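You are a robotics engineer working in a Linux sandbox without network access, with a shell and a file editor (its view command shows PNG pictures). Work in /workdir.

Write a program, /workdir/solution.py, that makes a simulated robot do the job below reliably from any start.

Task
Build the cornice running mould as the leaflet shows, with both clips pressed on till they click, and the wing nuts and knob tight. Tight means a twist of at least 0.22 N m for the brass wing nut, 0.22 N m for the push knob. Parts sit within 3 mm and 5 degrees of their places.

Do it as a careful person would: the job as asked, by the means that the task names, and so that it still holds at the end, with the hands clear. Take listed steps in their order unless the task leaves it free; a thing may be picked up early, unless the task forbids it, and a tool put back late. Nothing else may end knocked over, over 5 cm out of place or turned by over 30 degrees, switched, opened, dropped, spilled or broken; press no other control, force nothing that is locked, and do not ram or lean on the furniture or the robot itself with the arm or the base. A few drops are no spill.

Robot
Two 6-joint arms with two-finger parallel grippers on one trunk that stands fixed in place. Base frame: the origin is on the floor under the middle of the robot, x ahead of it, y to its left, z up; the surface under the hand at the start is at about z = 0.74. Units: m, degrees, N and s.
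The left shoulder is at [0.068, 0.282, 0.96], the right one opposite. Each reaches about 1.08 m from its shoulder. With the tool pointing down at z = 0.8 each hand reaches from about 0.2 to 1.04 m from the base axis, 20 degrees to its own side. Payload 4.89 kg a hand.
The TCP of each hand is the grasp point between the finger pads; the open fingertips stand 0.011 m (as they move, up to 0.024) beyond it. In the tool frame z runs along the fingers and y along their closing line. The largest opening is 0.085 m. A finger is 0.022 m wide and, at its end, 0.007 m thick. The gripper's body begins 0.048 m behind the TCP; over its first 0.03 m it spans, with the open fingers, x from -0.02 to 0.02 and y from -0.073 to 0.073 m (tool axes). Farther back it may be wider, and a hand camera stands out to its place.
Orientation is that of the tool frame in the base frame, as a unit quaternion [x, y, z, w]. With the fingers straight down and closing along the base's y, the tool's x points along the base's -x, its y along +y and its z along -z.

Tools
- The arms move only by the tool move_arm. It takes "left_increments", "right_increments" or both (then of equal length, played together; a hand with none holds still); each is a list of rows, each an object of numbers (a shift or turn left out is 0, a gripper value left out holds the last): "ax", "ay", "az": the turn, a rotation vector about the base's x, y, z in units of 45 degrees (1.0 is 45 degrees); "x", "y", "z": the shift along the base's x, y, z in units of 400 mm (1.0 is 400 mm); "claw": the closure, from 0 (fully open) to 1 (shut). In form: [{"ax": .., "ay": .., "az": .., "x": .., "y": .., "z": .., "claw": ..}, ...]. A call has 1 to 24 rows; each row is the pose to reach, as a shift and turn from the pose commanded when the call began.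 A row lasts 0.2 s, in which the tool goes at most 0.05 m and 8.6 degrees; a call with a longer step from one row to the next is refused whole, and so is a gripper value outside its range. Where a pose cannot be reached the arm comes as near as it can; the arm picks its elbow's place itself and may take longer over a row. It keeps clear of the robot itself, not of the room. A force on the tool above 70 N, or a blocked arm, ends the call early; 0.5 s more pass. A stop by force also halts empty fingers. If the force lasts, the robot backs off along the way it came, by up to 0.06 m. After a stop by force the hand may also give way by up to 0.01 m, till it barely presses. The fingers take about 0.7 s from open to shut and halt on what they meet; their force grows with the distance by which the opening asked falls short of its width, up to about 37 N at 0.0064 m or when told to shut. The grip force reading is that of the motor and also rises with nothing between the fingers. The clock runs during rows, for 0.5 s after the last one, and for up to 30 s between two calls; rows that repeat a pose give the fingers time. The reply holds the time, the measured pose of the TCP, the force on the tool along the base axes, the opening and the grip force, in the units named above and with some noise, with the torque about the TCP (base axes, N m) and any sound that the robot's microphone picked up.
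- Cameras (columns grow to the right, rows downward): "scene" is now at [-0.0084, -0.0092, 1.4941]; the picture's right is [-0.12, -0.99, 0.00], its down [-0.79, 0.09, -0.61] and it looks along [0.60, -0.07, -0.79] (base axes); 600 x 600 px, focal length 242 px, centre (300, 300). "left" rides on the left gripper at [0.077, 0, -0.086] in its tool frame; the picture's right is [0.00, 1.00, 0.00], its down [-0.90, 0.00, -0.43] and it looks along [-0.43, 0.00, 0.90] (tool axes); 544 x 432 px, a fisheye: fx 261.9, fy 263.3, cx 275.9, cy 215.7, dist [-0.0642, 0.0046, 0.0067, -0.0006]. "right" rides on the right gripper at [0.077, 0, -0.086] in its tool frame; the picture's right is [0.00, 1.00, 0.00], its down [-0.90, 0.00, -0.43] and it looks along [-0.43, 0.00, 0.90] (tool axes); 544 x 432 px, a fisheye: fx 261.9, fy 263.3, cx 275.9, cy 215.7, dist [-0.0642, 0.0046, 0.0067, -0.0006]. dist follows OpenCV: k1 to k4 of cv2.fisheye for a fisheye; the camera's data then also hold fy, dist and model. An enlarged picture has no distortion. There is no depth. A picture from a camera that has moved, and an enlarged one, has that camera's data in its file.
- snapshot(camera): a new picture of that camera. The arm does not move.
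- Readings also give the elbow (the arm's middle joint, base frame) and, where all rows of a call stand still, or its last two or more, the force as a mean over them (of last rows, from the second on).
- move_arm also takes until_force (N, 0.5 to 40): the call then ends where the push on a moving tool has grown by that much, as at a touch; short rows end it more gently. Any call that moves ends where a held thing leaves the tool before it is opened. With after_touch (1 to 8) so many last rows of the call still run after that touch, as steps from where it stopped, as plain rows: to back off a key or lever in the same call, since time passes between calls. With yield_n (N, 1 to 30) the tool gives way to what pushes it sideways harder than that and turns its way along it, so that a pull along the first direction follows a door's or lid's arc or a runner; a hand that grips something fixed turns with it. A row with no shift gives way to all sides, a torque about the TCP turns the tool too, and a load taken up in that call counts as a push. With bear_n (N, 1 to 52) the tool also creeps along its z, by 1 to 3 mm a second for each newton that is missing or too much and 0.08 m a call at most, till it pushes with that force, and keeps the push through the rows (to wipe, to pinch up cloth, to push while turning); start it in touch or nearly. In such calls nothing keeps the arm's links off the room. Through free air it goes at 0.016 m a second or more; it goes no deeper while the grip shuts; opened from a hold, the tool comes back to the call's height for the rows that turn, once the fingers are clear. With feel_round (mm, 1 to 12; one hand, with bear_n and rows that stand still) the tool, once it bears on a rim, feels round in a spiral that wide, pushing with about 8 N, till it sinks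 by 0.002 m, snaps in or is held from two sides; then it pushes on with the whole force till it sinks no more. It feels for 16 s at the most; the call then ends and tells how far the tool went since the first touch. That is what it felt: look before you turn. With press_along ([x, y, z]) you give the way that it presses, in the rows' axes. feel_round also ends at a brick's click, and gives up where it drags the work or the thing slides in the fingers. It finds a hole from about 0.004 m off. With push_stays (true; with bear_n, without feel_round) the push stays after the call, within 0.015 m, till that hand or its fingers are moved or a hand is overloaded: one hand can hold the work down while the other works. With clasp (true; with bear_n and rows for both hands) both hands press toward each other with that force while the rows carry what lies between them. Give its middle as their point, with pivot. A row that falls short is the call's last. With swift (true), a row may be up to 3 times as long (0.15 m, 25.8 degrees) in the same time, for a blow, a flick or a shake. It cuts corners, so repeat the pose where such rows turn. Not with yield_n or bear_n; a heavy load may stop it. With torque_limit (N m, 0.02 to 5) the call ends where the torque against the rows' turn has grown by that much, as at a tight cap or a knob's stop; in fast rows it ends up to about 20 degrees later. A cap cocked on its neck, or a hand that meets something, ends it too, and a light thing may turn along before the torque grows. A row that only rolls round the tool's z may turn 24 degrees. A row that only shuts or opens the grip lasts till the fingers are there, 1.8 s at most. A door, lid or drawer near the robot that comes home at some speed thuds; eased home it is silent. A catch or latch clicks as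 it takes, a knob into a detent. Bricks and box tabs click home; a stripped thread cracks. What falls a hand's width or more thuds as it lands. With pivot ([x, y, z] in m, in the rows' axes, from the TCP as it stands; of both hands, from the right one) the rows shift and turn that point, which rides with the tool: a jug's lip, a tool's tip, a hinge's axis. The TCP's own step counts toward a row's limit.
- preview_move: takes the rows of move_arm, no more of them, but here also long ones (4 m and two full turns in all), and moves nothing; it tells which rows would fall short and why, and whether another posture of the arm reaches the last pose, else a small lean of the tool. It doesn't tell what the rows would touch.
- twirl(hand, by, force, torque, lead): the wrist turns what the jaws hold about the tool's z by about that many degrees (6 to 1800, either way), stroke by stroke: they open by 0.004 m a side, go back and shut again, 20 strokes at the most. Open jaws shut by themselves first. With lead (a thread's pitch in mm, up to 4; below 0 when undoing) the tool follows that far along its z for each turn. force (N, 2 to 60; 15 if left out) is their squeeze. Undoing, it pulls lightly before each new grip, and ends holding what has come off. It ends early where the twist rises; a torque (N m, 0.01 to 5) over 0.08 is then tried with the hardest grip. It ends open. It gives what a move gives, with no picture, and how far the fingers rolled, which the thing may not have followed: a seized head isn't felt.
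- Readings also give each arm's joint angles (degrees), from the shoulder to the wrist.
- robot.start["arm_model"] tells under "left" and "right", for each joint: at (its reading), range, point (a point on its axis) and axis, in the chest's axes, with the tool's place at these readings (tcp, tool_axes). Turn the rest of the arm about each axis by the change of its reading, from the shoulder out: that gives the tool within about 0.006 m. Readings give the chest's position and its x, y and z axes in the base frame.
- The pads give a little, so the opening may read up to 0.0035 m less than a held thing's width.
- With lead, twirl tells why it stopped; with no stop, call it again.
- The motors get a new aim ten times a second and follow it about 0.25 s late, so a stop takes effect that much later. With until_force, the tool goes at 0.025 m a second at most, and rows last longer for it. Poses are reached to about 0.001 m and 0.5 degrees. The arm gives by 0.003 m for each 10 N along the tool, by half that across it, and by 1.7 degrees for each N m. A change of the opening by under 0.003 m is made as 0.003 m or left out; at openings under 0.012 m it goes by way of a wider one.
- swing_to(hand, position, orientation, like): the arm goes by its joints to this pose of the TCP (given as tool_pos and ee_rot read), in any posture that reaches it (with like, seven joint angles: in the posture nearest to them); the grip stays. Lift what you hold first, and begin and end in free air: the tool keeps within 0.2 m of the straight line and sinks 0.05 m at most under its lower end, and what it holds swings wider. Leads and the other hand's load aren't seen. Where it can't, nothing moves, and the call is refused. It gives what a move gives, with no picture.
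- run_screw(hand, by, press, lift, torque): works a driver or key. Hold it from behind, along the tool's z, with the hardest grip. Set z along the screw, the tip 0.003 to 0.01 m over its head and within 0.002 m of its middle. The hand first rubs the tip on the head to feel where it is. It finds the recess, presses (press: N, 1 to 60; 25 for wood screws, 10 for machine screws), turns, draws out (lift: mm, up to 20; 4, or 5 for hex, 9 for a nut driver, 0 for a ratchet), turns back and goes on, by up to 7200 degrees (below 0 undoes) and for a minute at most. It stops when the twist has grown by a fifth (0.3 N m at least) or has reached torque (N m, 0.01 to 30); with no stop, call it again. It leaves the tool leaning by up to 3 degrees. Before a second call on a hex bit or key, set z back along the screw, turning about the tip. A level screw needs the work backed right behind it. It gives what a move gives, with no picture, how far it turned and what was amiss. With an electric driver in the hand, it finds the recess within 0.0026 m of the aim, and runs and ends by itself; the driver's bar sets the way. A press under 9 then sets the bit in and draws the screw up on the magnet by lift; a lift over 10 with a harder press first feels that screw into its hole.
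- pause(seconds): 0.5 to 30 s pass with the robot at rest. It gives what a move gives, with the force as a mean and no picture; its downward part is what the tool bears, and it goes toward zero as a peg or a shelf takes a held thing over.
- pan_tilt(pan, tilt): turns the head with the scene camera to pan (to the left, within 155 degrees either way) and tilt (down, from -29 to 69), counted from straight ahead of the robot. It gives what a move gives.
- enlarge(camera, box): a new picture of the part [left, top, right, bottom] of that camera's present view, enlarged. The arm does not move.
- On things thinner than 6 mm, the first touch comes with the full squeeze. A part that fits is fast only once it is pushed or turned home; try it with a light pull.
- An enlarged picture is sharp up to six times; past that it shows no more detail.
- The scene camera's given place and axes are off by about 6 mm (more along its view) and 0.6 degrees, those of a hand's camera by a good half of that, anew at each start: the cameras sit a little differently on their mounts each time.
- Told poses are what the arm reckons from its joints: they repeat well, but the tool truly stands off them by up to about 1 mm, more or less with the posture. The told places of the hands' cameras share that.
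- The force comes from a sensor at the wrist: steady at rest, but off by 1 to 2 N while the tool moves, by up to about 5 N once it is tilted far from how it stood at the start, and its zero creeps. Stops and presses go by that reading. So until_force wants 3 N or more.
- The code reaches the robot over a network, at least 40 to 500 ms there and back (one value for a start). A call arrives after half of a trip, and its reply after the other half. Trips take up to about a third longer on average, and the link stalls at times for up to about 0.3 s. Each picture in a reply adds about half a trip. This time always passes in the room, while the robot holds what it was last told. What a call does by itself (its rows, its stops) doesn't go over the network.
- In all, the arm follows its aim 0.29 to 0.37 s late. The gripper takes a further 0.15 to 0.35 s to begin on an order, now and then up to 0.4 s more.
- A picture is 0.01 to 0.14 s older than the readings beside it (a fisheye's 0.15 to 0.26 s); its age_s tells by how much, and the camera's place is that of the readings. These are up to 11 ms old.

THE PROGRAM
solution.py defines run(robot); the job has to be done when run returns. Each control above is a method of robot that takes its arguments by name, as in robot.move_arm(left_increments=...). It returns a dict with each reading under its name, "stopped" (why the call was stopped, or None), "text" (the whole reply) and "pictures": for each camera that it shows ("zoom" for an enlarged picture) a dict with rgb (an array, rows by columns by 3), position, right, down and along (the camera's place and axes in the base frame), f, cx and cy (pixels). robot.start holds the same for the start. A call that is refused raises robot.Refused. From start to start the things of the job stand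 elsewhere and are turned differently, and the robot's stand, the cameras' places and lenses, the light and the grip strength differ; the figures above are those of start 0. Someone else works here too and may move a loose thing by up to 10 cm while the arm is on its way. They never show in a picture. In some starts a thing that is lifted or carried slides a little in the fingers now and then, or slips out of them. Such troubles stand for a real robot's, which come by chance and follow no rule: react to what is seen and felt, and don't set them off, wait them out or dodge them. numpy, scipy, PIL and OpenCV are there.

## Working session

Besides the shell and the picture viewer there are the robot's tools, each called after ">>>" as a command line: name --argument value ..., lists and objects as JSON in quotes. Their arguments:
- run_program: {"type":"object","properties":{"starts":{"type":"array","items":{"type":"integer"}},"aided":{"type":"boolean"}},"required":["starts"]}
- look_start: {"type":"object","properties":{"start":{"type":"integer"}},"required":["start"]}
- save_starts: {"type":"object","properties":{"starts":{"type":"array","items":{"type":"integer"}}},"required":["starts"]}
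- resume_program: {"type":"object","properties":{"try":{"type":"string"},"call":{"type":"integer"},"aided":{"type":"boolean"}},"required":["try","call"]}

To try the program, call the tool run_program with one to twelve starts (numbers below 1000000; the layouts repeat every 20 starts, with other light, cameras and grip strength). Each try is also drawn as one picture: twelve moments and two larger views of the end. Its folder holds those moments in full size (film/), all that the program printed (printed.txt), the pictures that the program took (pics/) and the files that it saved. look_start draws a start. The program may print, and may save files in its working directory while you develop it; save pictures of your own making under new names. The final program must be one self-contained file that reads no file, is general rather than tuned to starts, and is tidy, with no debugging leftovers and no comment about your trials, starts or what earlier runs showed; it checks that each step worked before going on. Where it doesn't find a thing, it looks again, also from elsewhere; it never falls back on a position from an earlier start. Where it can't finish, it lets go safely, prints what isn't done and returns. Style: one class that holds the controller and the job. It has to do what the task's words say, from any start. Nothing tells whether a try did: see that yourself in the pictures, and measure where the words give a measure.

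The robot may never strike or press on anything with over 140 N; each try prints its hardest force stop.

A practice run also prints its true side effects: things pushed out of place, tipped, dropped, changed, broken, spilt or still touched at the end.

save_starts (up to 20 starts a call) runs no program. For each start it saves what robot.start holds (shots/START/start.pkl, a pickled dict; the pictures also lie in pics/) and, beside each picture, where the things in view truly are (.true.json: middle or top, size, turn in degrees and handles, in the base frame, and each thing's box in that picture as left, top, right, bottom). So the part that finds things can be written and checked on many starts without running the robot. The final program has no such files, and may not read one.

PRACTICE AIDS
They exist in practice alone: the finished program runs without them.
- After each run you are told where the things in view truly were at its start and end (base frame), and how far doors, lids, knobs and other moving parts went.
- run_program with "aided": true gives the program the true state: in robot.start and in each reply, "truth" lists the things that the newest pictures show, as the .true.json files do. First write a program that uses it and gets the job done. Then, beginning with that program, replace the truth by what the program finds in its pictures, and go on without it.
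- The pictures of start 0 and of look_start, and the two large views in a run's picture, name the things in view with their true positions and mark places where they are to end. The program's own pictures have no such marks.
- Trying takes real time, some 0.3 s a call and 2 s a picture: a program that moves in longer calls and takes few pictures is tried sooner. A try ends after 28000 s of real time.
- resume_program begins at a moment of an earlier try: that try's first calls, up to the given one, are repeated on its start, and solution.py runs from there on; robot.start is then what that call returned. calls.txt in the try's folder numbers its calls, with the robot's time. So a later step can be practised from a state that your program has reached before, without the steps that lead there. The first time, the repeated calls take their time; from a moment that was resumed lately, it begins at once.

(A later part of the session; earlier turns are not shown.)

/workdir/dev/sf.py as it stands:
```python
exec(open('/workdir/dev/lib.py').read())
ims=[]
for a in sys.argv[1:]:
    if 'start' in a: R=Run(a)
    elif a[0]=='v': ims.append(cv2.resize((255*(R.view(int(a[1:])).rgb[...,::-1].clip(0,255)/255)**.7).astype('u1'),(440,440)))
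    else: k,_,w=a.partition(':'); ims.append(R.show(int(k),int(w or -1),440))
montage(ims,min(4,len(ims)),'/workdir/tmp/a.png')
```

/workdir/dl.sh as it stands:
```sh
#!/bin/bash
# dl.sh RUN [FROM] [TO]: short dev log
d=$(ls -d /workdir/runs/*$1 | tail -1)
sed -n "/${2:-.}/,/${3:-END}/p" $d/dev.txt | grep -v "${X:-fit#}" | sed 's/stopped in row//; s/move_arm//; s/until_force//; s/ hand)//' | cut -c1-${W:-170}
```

>>> resume_program --try "011_start4" --call 238

```text
start 4: the program ran to its end; ended at 769 s after 326 calls; force stops 0; side effects: none; picture: runs/013_start4/film.png
truly, at the start (base frame, m): mould slipper middle [0.365, 0.053, 0.8], turned -92.0 degrees; cheek block middle [0.249, -0.12, 0.76], turned -90.0 degrees; cheek block middle [0.293, -0.264, 0.76], turned 79.0 degrees; mould stock middle [0.435, 0.26, 0.811], turned -90.0 degrees; zinc cornice profile middle [0.435, 0.32, 0.794], turned -90.0 degrees; packing piece middle [0.37, 0.38, 0.805], turned -90.0 degrees; red pillar middle [0.413, -0.242, 0.772], turned -149.0 degrees; brace middle [0.474, -0.094, 0.745], turned -89.0 degrees; green pillar middle [0.592, 0.037, 0.777], turned 128.0 degrees; brace middle [0.582, -0.094, 0.745], turned -102.0 degrees; saddle clip middle [0.528, 0.109, 0.751], turned 82.0 degrees; saddle clip middle [0.529, 0.036, 0.751], turned -116.0 degrees; brass wing nut middle [0.27, 0.064, 0.75], turned 178.0 degrees; brass wing nut middle [0.233, -0.024, 0.75], turned 116.0 degrees; push knob middle [0.359, -0.192, 0.763], turned 113.0 degrees; running mould leaflet middle [0.745, 0.124, 0.873], turned -89.0 degrees
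truly, at the end (base frame, m): mould slipper middle [0.365, 0.052, 0.8], turned -92.0 degrees; cheek block middle [0.365, 0.074, 0.78], turned -92.0 degrees; cheek block middle [0.364, 0.019, 0.78], turned -92.0 degrees; mould stock middle [0.431, 0.051, 0.799], turned -92.0 degrees; zinc cornice profile middle [0.43, 0.042, 0.782], turned -92.0 degrees; packing piece middle [0.365, 0.039, 0.793], turned -92.0 degrees; red pillar middle [0.413, -0.242, 0.772], turned -149.0 degrees; brace middle [0.501, -0.308, 0.745], turned 180.0 degrees; green pillar middle [0.592, 0.037, 0.777], turned 128.0 degrees; brace middle [0.582, -0.094, 0.745], turned -102.0 degrees; saddle clip middle [0.434, 0.057, 0.828], turned 88.0 degrees; saddle clip middle [0.531, -0.22, 0.751], turned -119.0 degrees; brass wing nut middle [0.27, 0.064, 0.75], turned 178.0 degrees; brass wing nut middle [0.233, -0.024, 0.75], turned 116.0 degrees; push knob middle [0.359, -0.192, 0.763], turned 113.0 degrees; rosette middle [0.385, -0.38, 0.751], turned -84.0 degrees
Setback: the inner clip did not go on.
Setback: the arm did not get through.
Setback: the outer clip did not go on.
Setback: the outer clip did not go on.
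Setback: the outer clip did not go on.
Traceback (most recent call last):
  File "solution.py", line 1658, in run
    try: d.build()
         ~~~~~~~^^
  File "solution.py", line 1556, in build
    self.attempt(self.fit_part, seat)
    ~~~~~~~~~~~~^^^^^^^^^^^^^^^^^^^^^
  File "solution.py", line 1549, in attempt
    raise RuntimeError("a step failed time after time")
RuntimeError: a step failed time after time
```

```bash
cd /workdir && ./dl.sh 013_start4 STEP 'STEP outer' | grep -v "line_up\|plan" | cut -c1-220; ./dl.sh 013_start4 'STEP outer' '!!' | grep "touch\|take" | head -8; grep best_face runs/013_start4/dev.txt | head -24 | awk '{print $6}' | tr '\n' ' '; k=$(sed -n '/STEP outer/,$p' runs/013_start4/dev.txt | grep watch_hold | sed -n '3p' | sed 's/.*fit#\([0-9]*\).*/\1/');  j=$(grep watch_hold runs/013_start4/dev.txt | sed -n '3p' | sed 's/.*fit#\([0-9]*\).*/\1/'); i=$(grep "confirm clip" runs/013_start4/dev.txt | sed -n '1p' | sed 's/.*fit#\([0-9]*\).*/\1/'); python3 dev/sf.py 013_start4 v3 $j $k $i
```

```text
[0 393s] STEP inner clip
[8 399s]  take clip False o42.9
[20 415s]  take clip True o20.8
[30 427s]    {'': 6} (434.9,49.5,111.5 y-2.1 l0.4) F[-0.6, 0.7, 0.5] M[-0.1, -0.1, 0.03] o20.8  5 (left: touch 
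[36 433s]    {'': 6} (435.2,50.3,111.5 y-1.9 l0.5) F[-0.8, 0.4, -0.3] M[-0.05, -0.12, 0.02] o20.8  5 (left: touch 
[42 438s]    {'': 6} (435.2,48.4,111.8 y-1.5 l0.1) F[-1.0, 0.3, 0.2] M[-0.02, -0.15, 0.02] o20.8  5 (left: touch 
[48 444s]    {'': 6} (434.9,49.8,111.5 y-2.1 l0.3) F[-0.5, 0.1, 0.8] M[-0.01, -0.1, 0.03] o20.8  5 (left: touch 
[54 450s]    {'': 6} (436.2,49.8,111.7 y-1.6 l0.2) F[-0.9, 0.0, 0.3] M[-0.02, -0.13, 0.02] o20.8  5 (left: touch 
[60 456s]    {'': 6} (434.2,49.9,111.3 y-1.6 l0.2) F[-0.7, 0.2, 0.6] M[-0.02, -0.1, 0.01] o20.8  5 (left: touch 
[61 457s] !! enter the inner clip did not go on
[66 466s]    {'': 4} (572.2,169.0,26.4 y60.5 l0.2) F[-0.2, -0.6, 0.9] M[0.07, -0.05, 0.02] o20.8  9 (left: touch 
[67 467s]  put_down (572.7,167.7,0.0 y150.4 l0.0)
[69 470s] STEP inner clip
[77 476s]  take clip False o42.9
[89 492s]  take clip True o20.8
[105 509s]    {'': 6} (434.3,49.8,111.7 y-1.7 l0.6) F[-0.4, 0.3, 0.6] M[-0.05, -0.08, 0.01] o20.8  5 (left: touch 
[111 515s]    {'': 6} (433.1,48.9,111.6 y-1.6 l0.3) F[-0.6, 0.4, 0.0] M[-0.07, -0.11, 0.02] o20.8  5 (left: touch 
[117 521s]    {'': 6} (434.1,50.9,111.6 y-1.6 l0.3) F[-0.7, -0.2, 0.8] M[0.01, -0.13, 0.02] o20.8  5 (left: touch 
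[129 532s]  enter (0, -1.2)
[130 536s]    {'bear_n': 28} (433.5,49.0,110.7 y-1.7 l0.7) F[-4.8, -0.2, 28.0] M[-0.26, -0.02, -0.02] o21.3  
[132 540s] !! follow the arm did not get through (432.5,50.4,149.4 y-1.6 l0.5) ]
left joints allow a turn about the tool's z of: [200.0, -140.0]
chest position: [0.0, 0.0, 0.9599]
chest axes: [[1.0, 0.0, -0.0001], [0.0, 1.0, 0.0], [0.0001, 0.0, 1.0]]
head pan, tilt: [-0.1, 59.9]
[134 543s] STEP outer clip
[204 628s] STEP outer clip
[216 642s]  take clip True o21.3
[226 654s]    {'': 6} (534.8,47.5,111.2 y-1.1 l0.3) F[0.6, -0.2, 0.8] M[0.01, 0.11, 0.01] o21.3  5 (right: touch 
[232 660s]    {'': 6} (534.0,47.2,111.3 y-1.3 l0.3) F[0.9, 0.3, 0.7] M[-0.05, 0.11, 0.0] o21.3  5 (right: touch 
[238 666s]    {'': 6} (535.0,46.0,111.2 y-1.1 l0.3) F[0.9, 0.2, 0.8] M[-0.04, 0.14, 0.0] o21.3  5 (right: touch 
[244 672s]    {'': 6} (534.6,48.4,111.3 y-1.3 l0.2) F[0.5, 0.2, 1.1] M[0.01, 0.11, 0.0] o20.8  5 (right: touch 
[250 678s]    {'': 6} (536.0,47.3,111.2 y-1.1 l0.2) F[0.3, 0.2, 0.4] M[-0.04, 0.02, 0.01] o20.8  5 (right: touch 
[256 684s]    {'': 6} (533.7,46.7,111.2 y-1.3 l0.2) F[0.3, -0.1, 0.5] M[0.02, 0.05, -0.01] o20.8  5 (right: touch 
[257 685s] !! enter the outer clip did not go on
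[262 694s]    {'': 4} (531.3,-221.2,26.4 y-29.1 l0.5) F[0.5, 0.4, 0.9] M[-0.05, 0.1, 0.02] o20.8  9 (right: touch 
[263 696s]  put_down (531.5,-221.8,0.0 y-119.2 l0.0)
[265 699s] STEP outer clip
[143 554s]  take clip False o43.2
[155 572s]  take clip True o21.3
[165 584s]    {'': 6} (534.9,47.7,111.1 y-1.7 l0.1) F[0.3, -0.3, 1.0] M[0.05, 0.05, 0.01] o21.3  5 (right: touch 
[171 590s]    {'': 6} (535.2,47.5,111.2 y-1.7 l0.1) F[0.6, 0.7, 0.6] M[-0.11, 0.08, 0.01] o21.3  5 (right: touch 
[177 596s]    {'': 6} (534.4,46.4,111.2 y-1.3 l0.2) F[0.5, 0.7, 0.9] M[-0.09, 0.08, 0.01] o21.3  5 (right: touch 
[183 602s]    {'': 6} (535.2,48.7,111.0 y-1.8 l0.4) F[1.2, -0.2, 0.0] M[0.05, 0.13, 0.01] o20.8  5 (right: touch 
[195 613s]    {'': 6} (534.0,47.6,111.3 y-1.4 l0.3) F[1.0, -0.3, 1.5] M[0.06, 0.14, 0.01] o20.8  5 (right: touch 
[216 642s]  take clip True o21.3
s0.40/0.30 s0.40/0.30 s0.48/0.37 s0.48/0.36 s0.54/0.51 s0.54/0.44 s0.54/0.44 s0.56/0.53 s0.60/0.52 s0.56/0.53 s0.54/0.51 s0.60/0.52 s0.40/0.32 s0.53/0.44 s0.73/0.67 s0.73/0.67 s0.54/0.46 s0.42/0.30 s0.42/0.30 s0.40/0.32 s0.53/0.44 s0.54/0.46 s0.53/0.50 s0.53/0.50 
```

View /workdir/tmp/a.png

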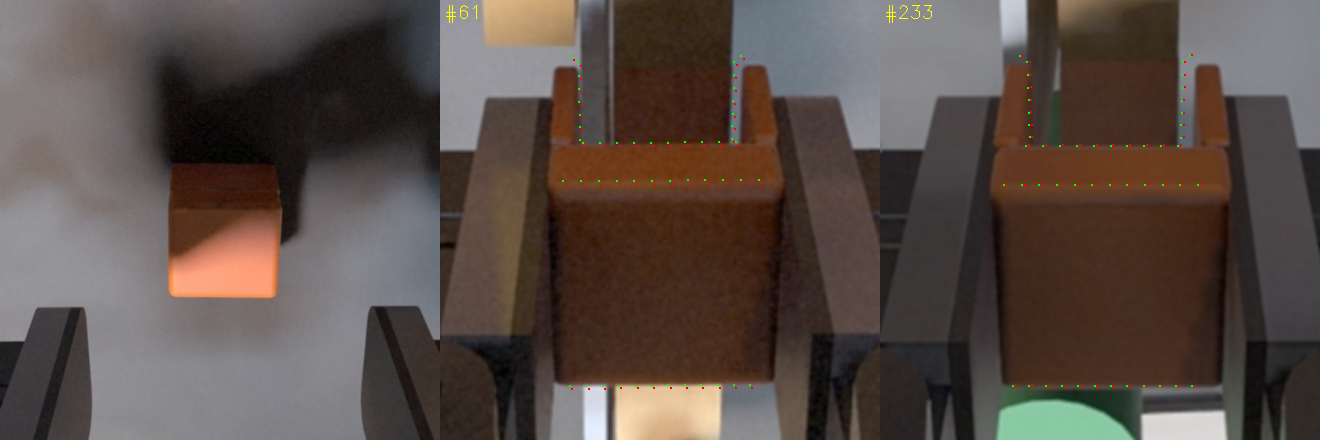

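```bash
cd /workdir && wc -l src/*.py && cat src/a_geometry.py src/b_parts.py
```

```text
  162 src/a_geometry.py
  219 src/b_parts.py
  217 src/c_vision.py
  141 src/d_finding.py
   92 src/e_room.py
  139 src/f_motion.py
  186 src/g_looking.py
  243 src/h_handling.py
  165 src/i_job.py
 1564 total
"""Builds the cornice running mould with two arms, guided by the hands' cameras and by touch.

Lengths are in millimetres and angles in degrees; a pose is a 4 x 4 matrix. The mould's frame
lies on the bench under the middle of the slipper: x runs to the green stud, y along the stock.
"""
import functools
import itertools
from types import SimpleNamespace

import cv2
import numpy as np
from scipy import ndimage
from scipy.spatial import ConvexHull
from scipy.spatial.transform import Rotation

X, Y, Z = np.eye(3)
BENCH, BENCH_FRONT = 740.0, 195.0
HANDS = ("left", "right")


# ---------------------------------------------------------------------------- poses

def shift(x=0.0, y=0.0, z=0.0):
    pose = np.eye(4)
    pose[:3, 3] = x, y, z
    return pose


def turn(axis, angle=1.0):
    pose = np.eye(4)
    pose[:3, :3] = cv2.Rodrigues(np.radians(angle) * np.asarray(axis, float))[0]
    return pose


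def on_bench(x, y, yaw=0.0):
    return shift(x, y, BENCH) @ turn(Z, yaw)


def inverse(pose):
    return np.linalg.inv(pose)


def apply(pose, points):
    return np.asarray(points, float) @ pose[:3, :3].T + pose[:3, 3]


def turn_between(start, end):
    """The rotation vector, in the base's axes, that takes one pose's axes to another's."""
    return Rotation.from_matrix(end[:3, :3] @ start[:3, :3].T).as_rotvec(degrees=True)


def difference(start, end):
    """The distance and the angle between two poses."""
    return length(end[:3, 3] - start[:3, 3]), length(turn_between(start, end))


def heading(vector):
    return np.degrees(np.arctan2(vector[1], vector[0]))


def lean(pose):
    """The angle between a pose's z and the upright."""
    return np.degrees(np.arccos(np.clip(pose[2, 2], -1, 1)))


def length(vectors):
    return np.linalg.norm(vectors, axis=-1)


def unit(vectors):
    return vectors / (length(vectors)[..., None] + 1e-12)


def wrap(angle):
    return (angle + 180.0) % 360.0 - 180.0


DOWN = turn(Y, 180)


# ---------------------------------------------------------------------------- shapes

def box(xs, ys, zs):
    return np.array(list(itertools.product(xs, ys, zs)), float)


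def lathe(profile, x=0.0, y=0.0, sides=24):
    """The corners of a round solid with a profile of (radius, height) pairs."""
    angles = np.arange(sides) * 2 * np.pi / sides
    return np.array([(x + r * np.cos(a), y + r * np.sin(a), z)
                     for r, z in profile for a in angles])


def sheet(thickness, outline):
    """The corners of an upright plate with an outline of (y, z) pairs."""
    return np.array([(x, y, z) for x in (-thickness / 2, thickness / 2) for y, z in outline])


def edge_samples(a, b, normal_1, normal_2, spacing):
    """Rows of (point, direction, normal, normal) along the edge from a to b."""
    count = max(1, int(round(length(b - a) / spacing)))
    return [(a + (b - a) * (i + 0.5) / count, unit(b - a), normal_1, normal_2)
            for i in range(count)]


def circle(radius, x, y, z, normal=Z):
    """Edge samples of a level rim or painted ring."""
    angles = np.linspace(0, 2 * np.pi, int(12 + 2 * radius), endpoint=False)
    return [((x + radius * np.cos(a), y + radius * np.sin(a), z), (-np.sin(a), np.cos(a), 0),
             normal, normal) for a in angles]


def bore(radius, x, y, height):
    return circle(radius, x, y, height) + circle(radius, x, y, 0, -Z)


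def shape(solids, marks=(), spacing=2.5):
    """A union of convex solids, each given by its corners, with the edges that may show."""
    hulls = [ConvexHull(corners) for corners in solids]
    planes = [np.unique(hull.equations.round(5), axis=0) for hull in hulls]
    rows = []
    for i, hull in enumerate(hulls):
        samples = []
        for face, neighbours in enumerate(hull.neighbors):
            for k, other in enumerate(neighbours):
                normals = hull.equations[[face, other], :3]
                if face < other and normals[0] @ normals[1] < 0.9999:
                    a, b = hull.points[np.delete(hull.simplices[face], k)]
                    samples += edge_samples(a, b, *normals, spacing)
        samples = np.array(samples)
        for faces in planes[:i] + planes[i + 1:]:
            samples = samples[(samples[:, 0] @ faces[:, :3].T + faces[:, 3]).max(1) > 0.01]
        rows += list(samples)
    edges = np.array(rows + list(marks), float)
    fold = (edges[:, 2] * edges[:, 3]).sum(1)
    corners = np.vstack(solids)
    middle = (corners.min(0) + corners.max(0)) / 2
    return SimpleNamespace(solids=solids, planes=planes, edges=edges, corners=corners,
                           sharp=(fold < 0.8) | (fold > 0.9999), middle=middle,
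                           radius=length(corners - middle).max())


def gap_to(form, pose, points):
    """About how far each point lies outside a shape (below zero inside it)."""
    local = apply(inverse(pose), points)
    return np.min([(local @ faces[:, :3].T + faces[:, 3]).max(1) for faces in form.planes], 0)


def hidden(points, eye, things, margin=-0.1):
    """Which points are covered, as seen from the eye, by any of the (shape, pose) things."""
    covered = np.zeros(len(points), bool)
    for form, pose in things:
        into = inverse(pose)
        start, origin = apply(into, points), apply(into, eye)
        near = length(np.cross(unit(start - origin), form.middle - origin)) < form.radius + 5
        for faces in form.planes if near.any() else ():
            out = start[near] @ faces[:, :3].T + faces[:, 3] - margin
            rate = (origin - start[near]) @ faces[:, :3].T + 1e-9
            enter = np.where(rate < 0, -out / rate, 0).max(1)
            leave = np.where(rate > 0, -out / rate, 1).min(1)
            covered[near] |= enter < leave
    return covered


# ---------------------------------------------------------------------------- the kit

STUD_X, STUD_Y = 115.0, 115.0
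DOWEL_X = (-21.4, 32.75)
PLATE_TOP = 85.0


def peg(x, y, bottom, top):
    return lathe([(4, bottom), (4, top - 2.5), (2.6, top)], x, y, sides=16)


def notched(thickness, near, far, top):
    """The part of a plate that straddles the slipper."""
    legs = [[(end, 8), (39.2 * side, 8), (37.7 * side, 11), (37.7 * side, 20), (end, 20)]
            for side, end in ((-1, near), (1, far))]
    body = [(near, 20), (far, 20), (far, top), (near, top)]
    return [sheet(thickness, outline) for outline in (body, *legs)]


def arch(thickness, underside):
    """The part of a plate that reaches out from the slipper, over an underside of (y, z)."""
    return [sheet(thickness, [(a, low), (b, next_low), (b, PLATE_TOP), (a, PLATE_TOP)])
            for (a, low), (b, next_low) in zip(underside, underside[1:]) if b > a]


def clip_marks():
    """The rims of the two orange patches on the stock."""
    top = PLATE_TOP + 0.1
    return [row for y in (61, 77, 160, 176)
            for row in edge_samples(np.array([-5, y, top]), np.array([5, y, top]), Z, Z, 1.5)]


WING = [(6, 2.5), (16, 5), (21, 12), (20, 19), (14.3, 20), (6, 10.5)]
SHAPES = {
    "slipper": shape(
        [box((-140, 140), (-37.5, 37.5), (0, 20)), peg(-STUD_X, 0, 20.1, 111),
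         peg(STUD_X, 0, 20.1, 121), *(peg(x, y, 20.1, 50) for x in DOWEL_X for y in (-20, 20))],
        circle(18, -STUD_X, 0, 20.1) + circle(18, STUD_X, 0, 20.1), spacing=4),
    "cheek block": shape([box((-15, 15), (-32, 32), (0, 40))],
                         bore(4.5, 0, -20, 40) + bore(4.5, 0, 20, 40)),
    "stock": shape(
        notched(12, -55, 49, PLATE_TOP) + [peg(0, STUD_Y, PLATE_TOP + 0.1, 119)]
        + arch(12, [(49, 57), (74.5, 54.5), (165, 12), (165, 0), (185, 0)]), clip_marks(), 4),
    "zinc profile": shape(
        notched(2.4, -55, 51.5, PLATE_TOP)
        + arch(2.4, [(51.5, 52), (65, 52), (65, 46), (80, 45.5), (116, 22.5), (131, 21.5),
                     (131, 16), (148, 12), (155, 4), (165, 4), (165, 0), (185, 0)]), spacing=4),
    "packing piece": shape(notched(8, -52, 52, 98), spacing=3),
    "clip": shape([box((-10.4, 10.4), (-11, 11), (16, 22)),
                   box((-10.4, -7.7), (-11, 11), (0, 16)),
                   box((7.7, 10.4), (-11, 11), (0, 16))], spacing=1.5),
    "red pillar": shape([lathe([(12, 0), (12, 65)], sides=32)], bore(4.5, 0, 0, 65)),
    "green pillar": shape([lathe([(12, 0), (12, 75)], sides=32)], bore(4.5, 0, 0, 75)),
    "brace": shape([box((-94.3, 94.3), (-12, 12), (0, 10))],
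                   bore(5.1, -81.3, 0, 10) + bore(5.1, 81.3, 0, 10), spacing=3.5),
    "wing nut": shape([lathe([(8, 0), (8, 11)], sides=32),
                       *(apply(turn(Z, angle), sheet(4, WING)) for angle in (90, -90))],
                      bore(4.3, 0, 0, 11), spacing=1.5),
    "knob": shape([lathe([(12, 17), (19, 24.5), (19, 40.5), (12, 47)], sides=12),
                   lathe([(12, 0), (12, 17)], sides=24)], circle(4.3, 0, 0, 0, -Z), spacing=2),
}
RACK = shape([box((-31, 31), (-66, 196), (-12, 0)), box((-26, 26), (-36, 36), (0, 58))],
             spacing=50)
ZONE = shape([box((-160, 160), (-68, 68), (0, 10)),
              np.vstack([box((-165, 165), (-68, 60), (0, 10)), box((-40, 50), (212,), (0, 10))])],
             spacing=50)


def make_kind(name, count, colour, repeat, grips, tips=(), reversible=False, raised=0.0):
    """What is known of a kind of part.

    colour gives the ranges of its hue and saturation and its least brightness against the
    bench; it looks the same when turned by repeat. Each grip is a point between the pads, the
    fingers' turn about the upright and the width. tips are the turns with which it may lie.
    """
    form = SHAPES[name]
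    rests = [turn(*tip) @ shift(*-form.middle) for tip in ((Z, 0), *tips)]
    rests = [shift(z=-apply(rest, form.corners)[:, 2].min()) @ rest for rest in rests]
    rests[0] = shift(z=raised) @ rests[0]
    spins = [turn(Z, angle) for angle in range(0, 360, repeat or 30)]
    flip = shift(*form.middle) @ turn(X, 180) @ shift(*-form.middle)
    return SimpleNamespace(name=name, form=form, count=count, colour=colour, repeat=repeat,
                           grips=grips, rests=rests, spins=spins,
                           twins=spins + [flip @ spin for spin in spins] * reversible)


WOOD, BROWN = (18, 75, 0.08, 0.85, 0.9), (-8, 27, 0.22, 1.1, 0)
FLAT = ((Y, 90), (Y, -90))
PLATES = ("stock", "zinc profile", "packing piece")
KINDS = {kind.name: kind for kind in (
    make_kind("slipper", 1, WOOD, 360, [((x, 0, 12), 0, 75) for x in (0, 8, -8)]),
    make_kind("stock", 1, WOOD, 360, [((0, 64, 62), 90, 12)], FLAT, raised=12),
    make_kind("packing piece", 1, (34, 68, 0.45, 1.1, 0), 180,
              [((0, 0, z), 90, 8) for z in (83, 95)], FLAT[:1], raised=20),
    make_kind("zinc profile", 1, None, 360, [((0, 62, z), 90, 2.4) for z in (73, 88)], FLAT,
              raised=12),
    make_kind("brace", 2, BROWN, 180, [((x, 0, 10.5), 0, 24) for x in (0, 15, -15, 30, -30)],
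              [(X, 90)], True),
    make_kind("cheek block", 2, BROWN, 180, [((0, 0, 20), 90, 30), ((0, 0, 20), 0, 64)],
              [(Y, 90), (X, 90)], True),
    make_kind("red pillar", 1, (-18, 11, 0.33, 1.1, 0), 0,
              [((0, 0, z), 0, 24) for z in (48, 58, 36, 24)], [(Y, 90), (Y, 78)], True),
    make_kind("green pillar", 1, (80, 182, 0.17, 1.1, 0), 0,
              [((0, 0, z), 0, 24) for z in (58, 68, 44, 28)], [(Y, 90), (Y, 78)], True),
    make_kind("knob", 1, (-400, 400, -1, 0.42, 1.45), 30, [((0, 0, 32), 15, 36.7)],
              [(X, 180), (X, 74)]),
    make_kind("clip", 2, (4, 42, 0.28, 1.1, 0.7), 180,
              [((0, 0, 11), 90, 20.8), ((0, 0, 11), 0, 22)], [(X, 180), (Y, 90), (X, 90)]),
    make_kind("wing nut", 2, (25, 72, 0.15, 1.1, 0.1), 180,
              [((0, 0, 10.5), 0, 16), ((0, 0, 15), 90, 42)], [(X, 108)]))}


def make_seat(name, title, place, rise, base="slipper"):
    """A part's place on the slipper or the stock, and how far above it the part first enters."""
    return SimpleNamespace(name=name, title=title, place=place, rise=rise, base=base)


SEATS = (
    make_seat("cheek block", "red side's cheek block", shift(DOWEL_X[0], 0, 20), 30),
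    make_seat("cheek block", "green side's cheek block", shift(DOWEL_X[1], 0, 20), 30),
    make_seat("stock", "stock", shift(0.4), 12),
    make_seat("zinc profile", "zinc profile", shift(7.8), 12),
    make_seat("packing piece", "packing piece", shift(13.2), 12),
    make_seat("clip", "inner clip", shift(1.3, 69, 69), 16, "stock"),
    make_seat("clip", "outer clip", shift(1.3, 168, 69), 16, "stock"),
    make_seat("red pillar", "red pillar", shift(-STUD_X, 0, 20), 91),
    make_seat("green pillar", "green pillar", shift(STUD_X, 0, 20), 101),
    make_seat("brace", "red side's brace", shift(-STUD_X, 0, 85), 34),
    make_seat("brace", "green side's brace", shift(STUD_X, 0, 95), 26),
    make_seat("wing nut", "red side's wing nut", shift(-STUD_X, 0, 95), 16),
    make_seat("wing nut", "green side's wing nut", shift(STUD_X, 0, 105), 16),
    make_seat("knob", "knob", shift(0, STUD_Y, 105), 14, "stock"))


# ---------------------------------------------------------------------------- the hand and arm

FULL_OPENING = 85.3
WRIST = 242.0


def fingertip(opening):
    """How far the fingertips stand beyond the TCP."""
    return float(np.interp(opening, (0, 10, 21, 32, 43, 54, 64, 75, 85),
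                           (24.0, 24.4, 24.3, 23.6, 22.2, 20.2, 17.8, 14.6, 11.0)))


def hand_solids(opening):
    """The gripper and its camera as convex solids in the tool's frame; the pads come first."""
    half, tip = opening / 2, fingertip(opening)
    elbow = 63 + opening / 8
    finger = [box((-11, 11), (half, half + 7), (tip - 38, tip)),
              box((-8, 8), (half + 7, half + 13.5), (tip - 42, tip - 6.5)),
              box((-18, 18), (half + 1, half + 30), (tip - 55, tip - 39)),
              np.vstack([box((-18, 18), (half + 1, half + 30), (tip - 55,)),
                         box((-18, 18), (6, elbow), (-62, -90))])]
    return [solid * (1, side, 1) for solid in finger for side in (-1, 1)] + [
        box((-20, 20), (-35, 35), (-90, -48)), lathe([(30, -80), (40, -97), (40, -190)], sides=8),
        box((-56, -30), (-18, 18), (-126, -82)), box((38, 97), (-15, 15), (-128, -84))]


@functools.lru_cache(None)
def hand_cover(opening):
    """What of the hand its own camera sees."""
    return shape(hand_solids(opening)[:-1], spacing=50)


@functools.lru_cache(None)
def hand_points(opening):
    """Points all over the hand's surface."""
    points = []
    for corners in hand_solids(opening):
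        faces = ConvexHull(corners).equations
        spacing = 5 if corners[:, 2].max() > -20 else 10
        grid = box(*(np.linspace(low, high, int((high - low) / spacing) + 2)
                     for low, high in zip(corners.min(0), corners.max(0))))
        depth = (grid @ faces[:, :3].T + faces[:, 3]).max(1)
        points += [corners, grid[(depth < 0.1) & (depth > -4)]]
    return np.vstack(points)


def make_arm(model, chest):
    """The six moving joints of an arm, in the base frame."""
    moving = [i for i, (low, high) in enumerate(model["range"]) if high > low]
    tool = shift(*1000 * np.array(model["tcp"]))
    tool[:3, :3] = Rotation.from_matrix(np.array(model["tool_axes"]).T).as_matrix()
    return SimpleNamespace(
        moving=moving, tool=chest @ tool, at=np.array(model["at"])[moving],
        limits=np.array(model["range"])[moving],
        points=apply(chest, 1000 * np.array(model["point"])[moving]),
        axes=np.array(model["axis"])[moving] @ chest[:3, :3].T)


def forward(arm, angles):
    """The tool's pose, and a point and the axis of each joint."""
    chain, points, axes = np.eye(4), [], []
    for point, axis, angle in zip(arm.points, arm.axes, angles - arm.at):
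        points.append(apply(chain, point))
        axes.append(chain[:3, :3] @ axis)
        chain = chain @ shift(*point) @ turn(axis, angle) @ shift(*-point)
    return chain @ arm.tool, np.array(points), np.array(axes)


def solve_arm(arm, goal, margin=0.0):
    """The joint angles that reach a pose with a margin to their ends, or None."""
    swing = heading(goal[:3, 3] - arm.points[0]) - heading(arm.tool[:3, 3] - arm.points[0])
    angles = arm.at + np.eye(6)[0] * swing * arm.axes[0, 2]
    for _ in range(25):
        tool, points, axes = forward(arm, angles)
        miss = np.concatenate([goal[:3, 3] - tool[:3, 3], 4 * turn_between(tool, goal)])
        if length(miss) < 0.2:
            angles[5] = wrap(angles[5])
            free = (angles > arm.limits[:, 0] + margin) & (angles < arm.limits[:, 1] - margin)
            return angles if free.all() else None
        rates = np.hstack([np.radians(np.cross(axes, tool[:3, 3] - points)), 4 * axes]).T
        step = np.linalg.solve(rates.T @ rates + 0.02 * np.eye(6), rates.T @ miss)
        angles = angles + step * min(1, 30 / abs(step).max())
    return None
```

```bash
cd /workdir && cat src/f_motion.py src/i_job.py
```

```text
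# ---------------------------------------------------------------------------- the controller

SIDES = {"left": 1, "right": -1}


class MouldBuilder:
    """Holds the robot and what is known of the bench, and does the job.

    A step that goes wrong raises RuntimeError; the hands then let go and it is tried afresh.
    """

    def __init__(self, robot):
        self.robot = robot
        self.reading = robot.start
        chest = shift(*1000 * np.array(robot.start["chest position"]))
        chest[:3, :3] = np.array(robot.start["chest axes"]).T
        self.arms = {hand: make_arm(robot.start["arm_model"][hand], chest) for hand in HANDS}
        self.aim = {hand: self.tool(hand) for hand in HANDS}
        self.hand = HANDS[0]
        self.mounts = {camera: np.eye(4) for camera in (*HANDS, "scene")}
        self.parts = [SimpleNamespace(kind=kind, form=kind.form, pose=None, seat=None, misses=[])
                      for kind in KINDS.values() for _ in range(kind.count)]
        self.slipper, self.stock = self.parts[:2]
        self.held = self.hold = self.width = self.origin = self.site = None
        self.rack = []
        self.clutter = np.float32(np.clip(2 * (GRID[..., 0] - 600), 0, 280))

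    # ------------------------------------------------------------------------ moving

    def call(self, control, **arguments):
        reply = getattr(self.robot, control)(**arguments)
        if "left_tool_pos" in reply:
            self.reading = reply
            if self.held:
                self.shift_part(self.held, self.tool() @ self.hold)
        return reply

    def tool(self, hand=None):
        hand = hand or self.hand
        pose = shift(*1000 * np.array(self.reading[hand + "_tool_pos"]))
        pose[:3, :3] = Rotation.from_quat(self.reading[hand + "_ee_rot"]).as_matrix()
        return pose

    def opening(self):
        return 1000 * self.reading[self.hand + "_opening"]

    def rows(self, poses, opening=None):
        aim, rows = self.aim[self.hand], []
        for pose in poses:
            values = *(pose[:3, 3] - aim[:3, 3]) / 400, *turn_between(aim, pose) / 45
            rows.append(dict(zip(("x", "y", "z", "ax", "ay", "az"), map(float, values))))
            if opening is not None:
                rows[-1]["claw"] = float(np.clip(1 - opening / FULL_OPENING, 0, 1))
        return {self.hand + "_increments": rows}

    def play(self, poses, opening=None, **options):
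        """Takes the working hand through some poses. Tells whether it was stopped on the way."""
        for first in range(0, len(poses), 22):
            rows = poses[first:first + 22]
            stopped = self.call("move_arm", **self.rows(rows, opening), **options)["stopped"]
            self.track(rows[-1], bool(stopped) or "bear_n" in options)
            if stopped:
                return True
        return False

    def track(self, aim, cut_short):
        """Keeps count of the pose that the arm is told to hold, which its next rows start from."""
        tool = self.tool()
        if cut_short:
            aim = shift(z=tool[2, 3] - aim[2, 3]) @ aim
        miss, twist = tool[:3, 3] - aim[:3, 3], turn_between(aim, tool)
        loaded = length(np.array(self.reading[self.hand + "_wrist_force"])) > 6
        share = 1 if length(miss) > 3 or length(twist) > 2 else 0 if loaded else 0.3
        self.aim[self.hand] = nudge(shift(*aim[:3, 3]), share * np.append(miss, twist)) @ aim

    def move(self, goal, stride=20, opening=None):
        self.follow(between(self.aim[self.hand], goal, stride), opening)

    def follow(self, poses, opening=None):
        """Goes through free air and comes to rest."""
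        stopped = self.play(poses + poses[-1:], opening)
        self.check_grip()
        if stopped or length(self.tool()[:3, 3] - poses[-1][:3, 3]) > 8:
            raise RuntimeError("the arm did not get through")

    def feel(self, goal, force=4.0, stride=2.0):
        """Goes straight on till the hand meets something. Gives the way that was left to go."""
        self.play(between(self.aim[self.hand], goal, stride), until_force=force)
        self.check_grip()
        return length(self.tool()[:3, 3] - goal[:3, 3])

    def check_grip(self):
        if self.held and self.opening() < 0.4 * self.width - 0.6:
            name, self.held = self.held.kind.name, None
            raise RuntimeError(f"the {name} slipped out of the fingers")

    def route(self, start, goal):
        """Poses close together from one to another, as the joints would turn evenly."""
        arm = self.arms[self.hand]
        first, last = solve_arm(arm, start, -4), solve_arm(arm, goal, -4)
        if first is None or last is None:
            return [start] + between(start, goal, 10, 3)
        count = int(max(abs(last - first).max() / 2.5, length(goal[:3, 3] - start[:3, 3]) / 10))
        return [start] + [forward(arm, angles)[0]
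                          for angles in np.linspace(first, last, count + 2)[1:-1]] + [goal]

    def travel(self, goal, opening=None):
        """Goes up, across no higher than needed, and straight down to a pose."""
        points = np.vstack([hand_points(round(width or self.opening())) for width in (0, opening)])
        if self.held:
            points = np.vstack([points, apply(self.hold, self.held.form.edges[:, 0])])
        heights = cv2.dilate(self.heights(self.held), disc(12))
        route = self.route(self.aim[self.hand], goal)
        levels = [pose[2, 3] + max(0, 20 - headroom(heights, apply(pose, points))) for pose in route]
        levels = ndimage.maximum_filter1d(levels, 5)
        levels = np.minimum(np.maximum.accumulate(levels), np.maximum.accumulate(levels[::-1])[::-1])
        raised = [shift(z=level - pose[2, 3]) @ pose for level, pose in zip(levels, route)]
        stride = 30 if self.held else 45
        across = thinned(raised, stride) + between(raised[-1], goal, 25)
        if opening is None:
            return self.follow(between(route[0], raised[0], 20) + across)
        if raised[0][2, 3] > route[0][2, 3] + 8:
            self.play(between(route[0], raised[0], 30))
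        self.follow(across + [goal] * (5 - len(across)), opening)

    def use(self, hand):
        """Works on with the given hand, with the other one out of its way."""
        self.hand = HANDS[hand == HANDS[0]]
        parking = shift(640, 450 * SIDES[self.hand], 1150) @ DOWN
        if length(self.tool()[:3, 3] - parking[:3, 3]) > 20:
            self.travel(parking)
        self.hand = hand

    def stand_back(self):
        """Lifts both hands out of the head camera's view of the bench."""
        for self.hand in self.hand, HANDS[self.hand == HANDS[0]]:
            self.travel(shift(560, 170 * SIDES[self.hand], 1130) @ DOWN)

    # ------------------------------------------------------------------------ fitting parts

    def seat_pose(self, seat):
        """Where a part belongs as the mould stands now. A brace spans two studs."""
        pose = (self.slipper if seat.base == "slipper" else self.stock).pose @ seat.place
        if seat.name != "brace":
            return pose
        span = (apply(self.stock.pose, STUD_Y * Y) - pose[:3, 3]) * (1, 1, 0)
        return shift(*pose[:3, 3] + span / 2) @ turn(Z, heading(span))

    def over(self, seat, rise=0.0, across=0.0, along=0.0):
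        """The tool's pose with the held part at an offset from its seat, in the mould's axes."""
        offset = self.slipper.pose[:3, :3] @ (across, along, rise)
        return shift(*offset) @ self.seat_pose(seat) @ self.spin @ inverse(self.hold)

    def watch_mould(self, views, seat):
        """Corrects the poses of the slipper and the stock. Tells whether the seat's base showed."""
        seen = {"slipper": self.confirm(self.slipper, views, 5, 0.45)}
        if self.stock.seat:
            seen["stock"] = self.confirm(self.stock, views, 4, 0.4)
        return seen[seat.base]

    def line_up(self, seat, *offset):
        """Brings the held part to an offset from its seat, by what the hand's camera shows."""
        for _ in range(4):
            goal = self.over(seat, *offset)
            if self.feel(goal, 5, 4) > 3:
                raise RuntimeError(f"the {seat.title} met something on its way")
            views = self.look_at(self.held)
            if not self.watch_mould(views, seat):
                self.mould_lost = True
                raise RuntimeError("the mould is not where it was")
            self.watch_hold(views)
            if max(difference(goal, self.over(seat, *offset))) < 2:
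                return self.move(self.over(seat, *offset))
        raise RuntimeError(f"the {seat.title} could not be lined up")

    def enter(self, seat, depth):
        """Feeds the held part in by a depth, trying close around where it does not go at once."""
        self.travel(self.over(seat, seat.rise + 25))
        self.line_up(seat, seat.rise + 25)
        for aside in DITHER:
            self.line_up(seat, seat.rise + 4, *aside)
            if self.feel(self.over(seat, seat.rise - depth, *aside), 6, 1.5) < 2:
                return aside
            self.move(self.over(seat, seat.rise + 4, *aside))
        raise RuntimeError(f"the {seat.title} did not go on")

    def push_home(self, seat, *aside):
        """Slides the held part down till it bears on its seat."""
        if self.over(seat, 10)[2, 3] < self.tool()[2, 3]:
            self.feel(self.over(seat, 5, *aside), 10, 5)
        self.feel(self.over(seat, -5, *aside), 8, 1.3)
        self.short = self.tool()[2, 3] - self.over(seat)[2, 3]

    def slip_on(self, seat):
        self.push_home(seat, *self.enter(seat, 16))

    def slot_stock(self, seat):
        self.travel(self.over(seat, 60, 5))
        self.line_up(seat, 60, 5)
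        self.straddle(seat, 2, 5)
        self.move(self.over(seat, 5, 0.2))
        self.push_home(seat, 0.2)

    def straddle(self, seat, across, rise):
        """Lowers a plate's notch over the slipper, down to a rise."""
        for along in 0, 0, 1.5, -1.5, 3, -3:
            self.line_up(seat, seat.rise + 5, across, along)
            if self.feel(self.over(seat, rise, across, along), 6, 1.5) < 2:
                return
            self.move(self.over(seat, seat.rise + 5, across, along))
        raise RuntimeError(f"the {seat.title} did not go over the slipper")

    def slot_zinc(self, seat):
        """No finger fits beside the stock, so the zinc slides the last bit by its own weight."""
        self.travel(self.over(seat, 100, 4))
        self.line_up(seat, 100, 4)
        self.line_up(seat, 28, 4)
        self.move(self.over(seat, 26, 1.2))
        self.feel(self.over(seat, 0, 1.2), 4, 1.3)
        self.move(shift(z=1) @ self.aim[self.hand])
        self.release(7)

    def slot_packing(self, seat):
        """The packing sweeps the zinc and the stock against the far cheek on its way in."""
        self.travel(self.over(seat, 92, 18))
        self.line_up(seat, 92, 18)
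        self.line_up(seat, 45, 18)
        for across in -0.3, -1.2, -2.2, -3.5:
            self.move(self.over(seat, 44, across), stride=2)
            if self.feel(self.over(seat, 30, across), 7, 1.5) < 2:
                self.line_up(seat, 18)
                self.feel(self.over(seat, -3), 7, 1.3)
                self.move(shift(z=1) @ self.aim[self.hand])
                return self.release(13)
        raise RuntimeError("the packing piece did not go between the zinc and the cheek block")

    def press_clip(self, seat):
        self.enter(seat, 3)
        self.play([self.aim[self.hand]] * 15, bear_n=28)

    def screw_on(self, seat):
        self.travel(self.over(seat, seat.rise + 25))
        self.line_up(seat, seat.rise + 25)
        self.line_up(seat, seat.rise + 4)
        self.feel(self.over(seat, 0), 4, 1.3)
        for _ in range(3):
            self.call("twirl", hand=self.hand, by=720, force=30, torque=0.3, lead=3)
        self.aim[self.hand] = self.tool()

    def find_mould(self):
        self.slipper_was = self.slipper.pose
        self.slipper.pose = None
        self.find(self.slipper)
        pose, self.slipper.pose = self.slipper.pose, self.slipper_was
        self.shift_part(self.slipper, pose)
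        self.mould_lost = False

    def fit_part(self, seat):
        if self.mould_lost:
            self.find_mould()
        if not self.stock.seat and max(difference(self.slipper.pose, self.site)) > 12:
            self.set_out()
        part = min((part for part in self.loose_parts() if part.kind.name == seat.name),
                   key=lambda part: np.inf if part.pose is None
                   else difference(part.pose, self.slipper.pose)[0])
        spins = KINDS["knob"].spins if seat.name == "wing nut" else part.kind.spins
        goal = shift(z=22 * (seat.name in PLATES[1:])) @ self.seat_pose(seat)
        place = self.fetch(part, lambda: [(0, goal @ spin) for spin in spins], slant=3)
        self.spin = inverse(goal) @ place.pose
        {"stock": self.slot_stock, "zinc profile": self.slot_zinc,
         "packing piece": self.slot_packing, "clip": self.press_clip, "wing nut": self.screw_on,
         "knob": self.screw_on}.get(seat.name, self.slip_on)(seat)
        self.release(place.opening)
        part.seat, part.pose = seat, self.seat_pose(seat) @ self.spin
        self.move(shift(z=50) @ self.aim[self.hand])
        views = [self.look()]
        self.watch_mould(views, seat)
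        self.confirm(part, views, 3)

    def attempt(self, step, *arguments):
        for _ in range(3):
            try:
                return step(*arguments)
            except (RuntimeError, self.robot.Refused) as trouble:
                print(f"Setback: {trouble}.")
                self.let_go()
        raise RuntimeError("a step failed time after time")

    def build(self):
        self.mould_lost = False
        self.attempt(self.survey)
        self.attempt(self.set_out)
        for seat in SEATS:
            self.attempt(self.fit_part, seat)
        self.stand_back()


DITHER = ((0, 0), (0, 0), (1.2, 0), (-1.2, 0), (0, 1.2), (0, -1.2))


def run(robot):
    MouldBuilder(robot).build()
```

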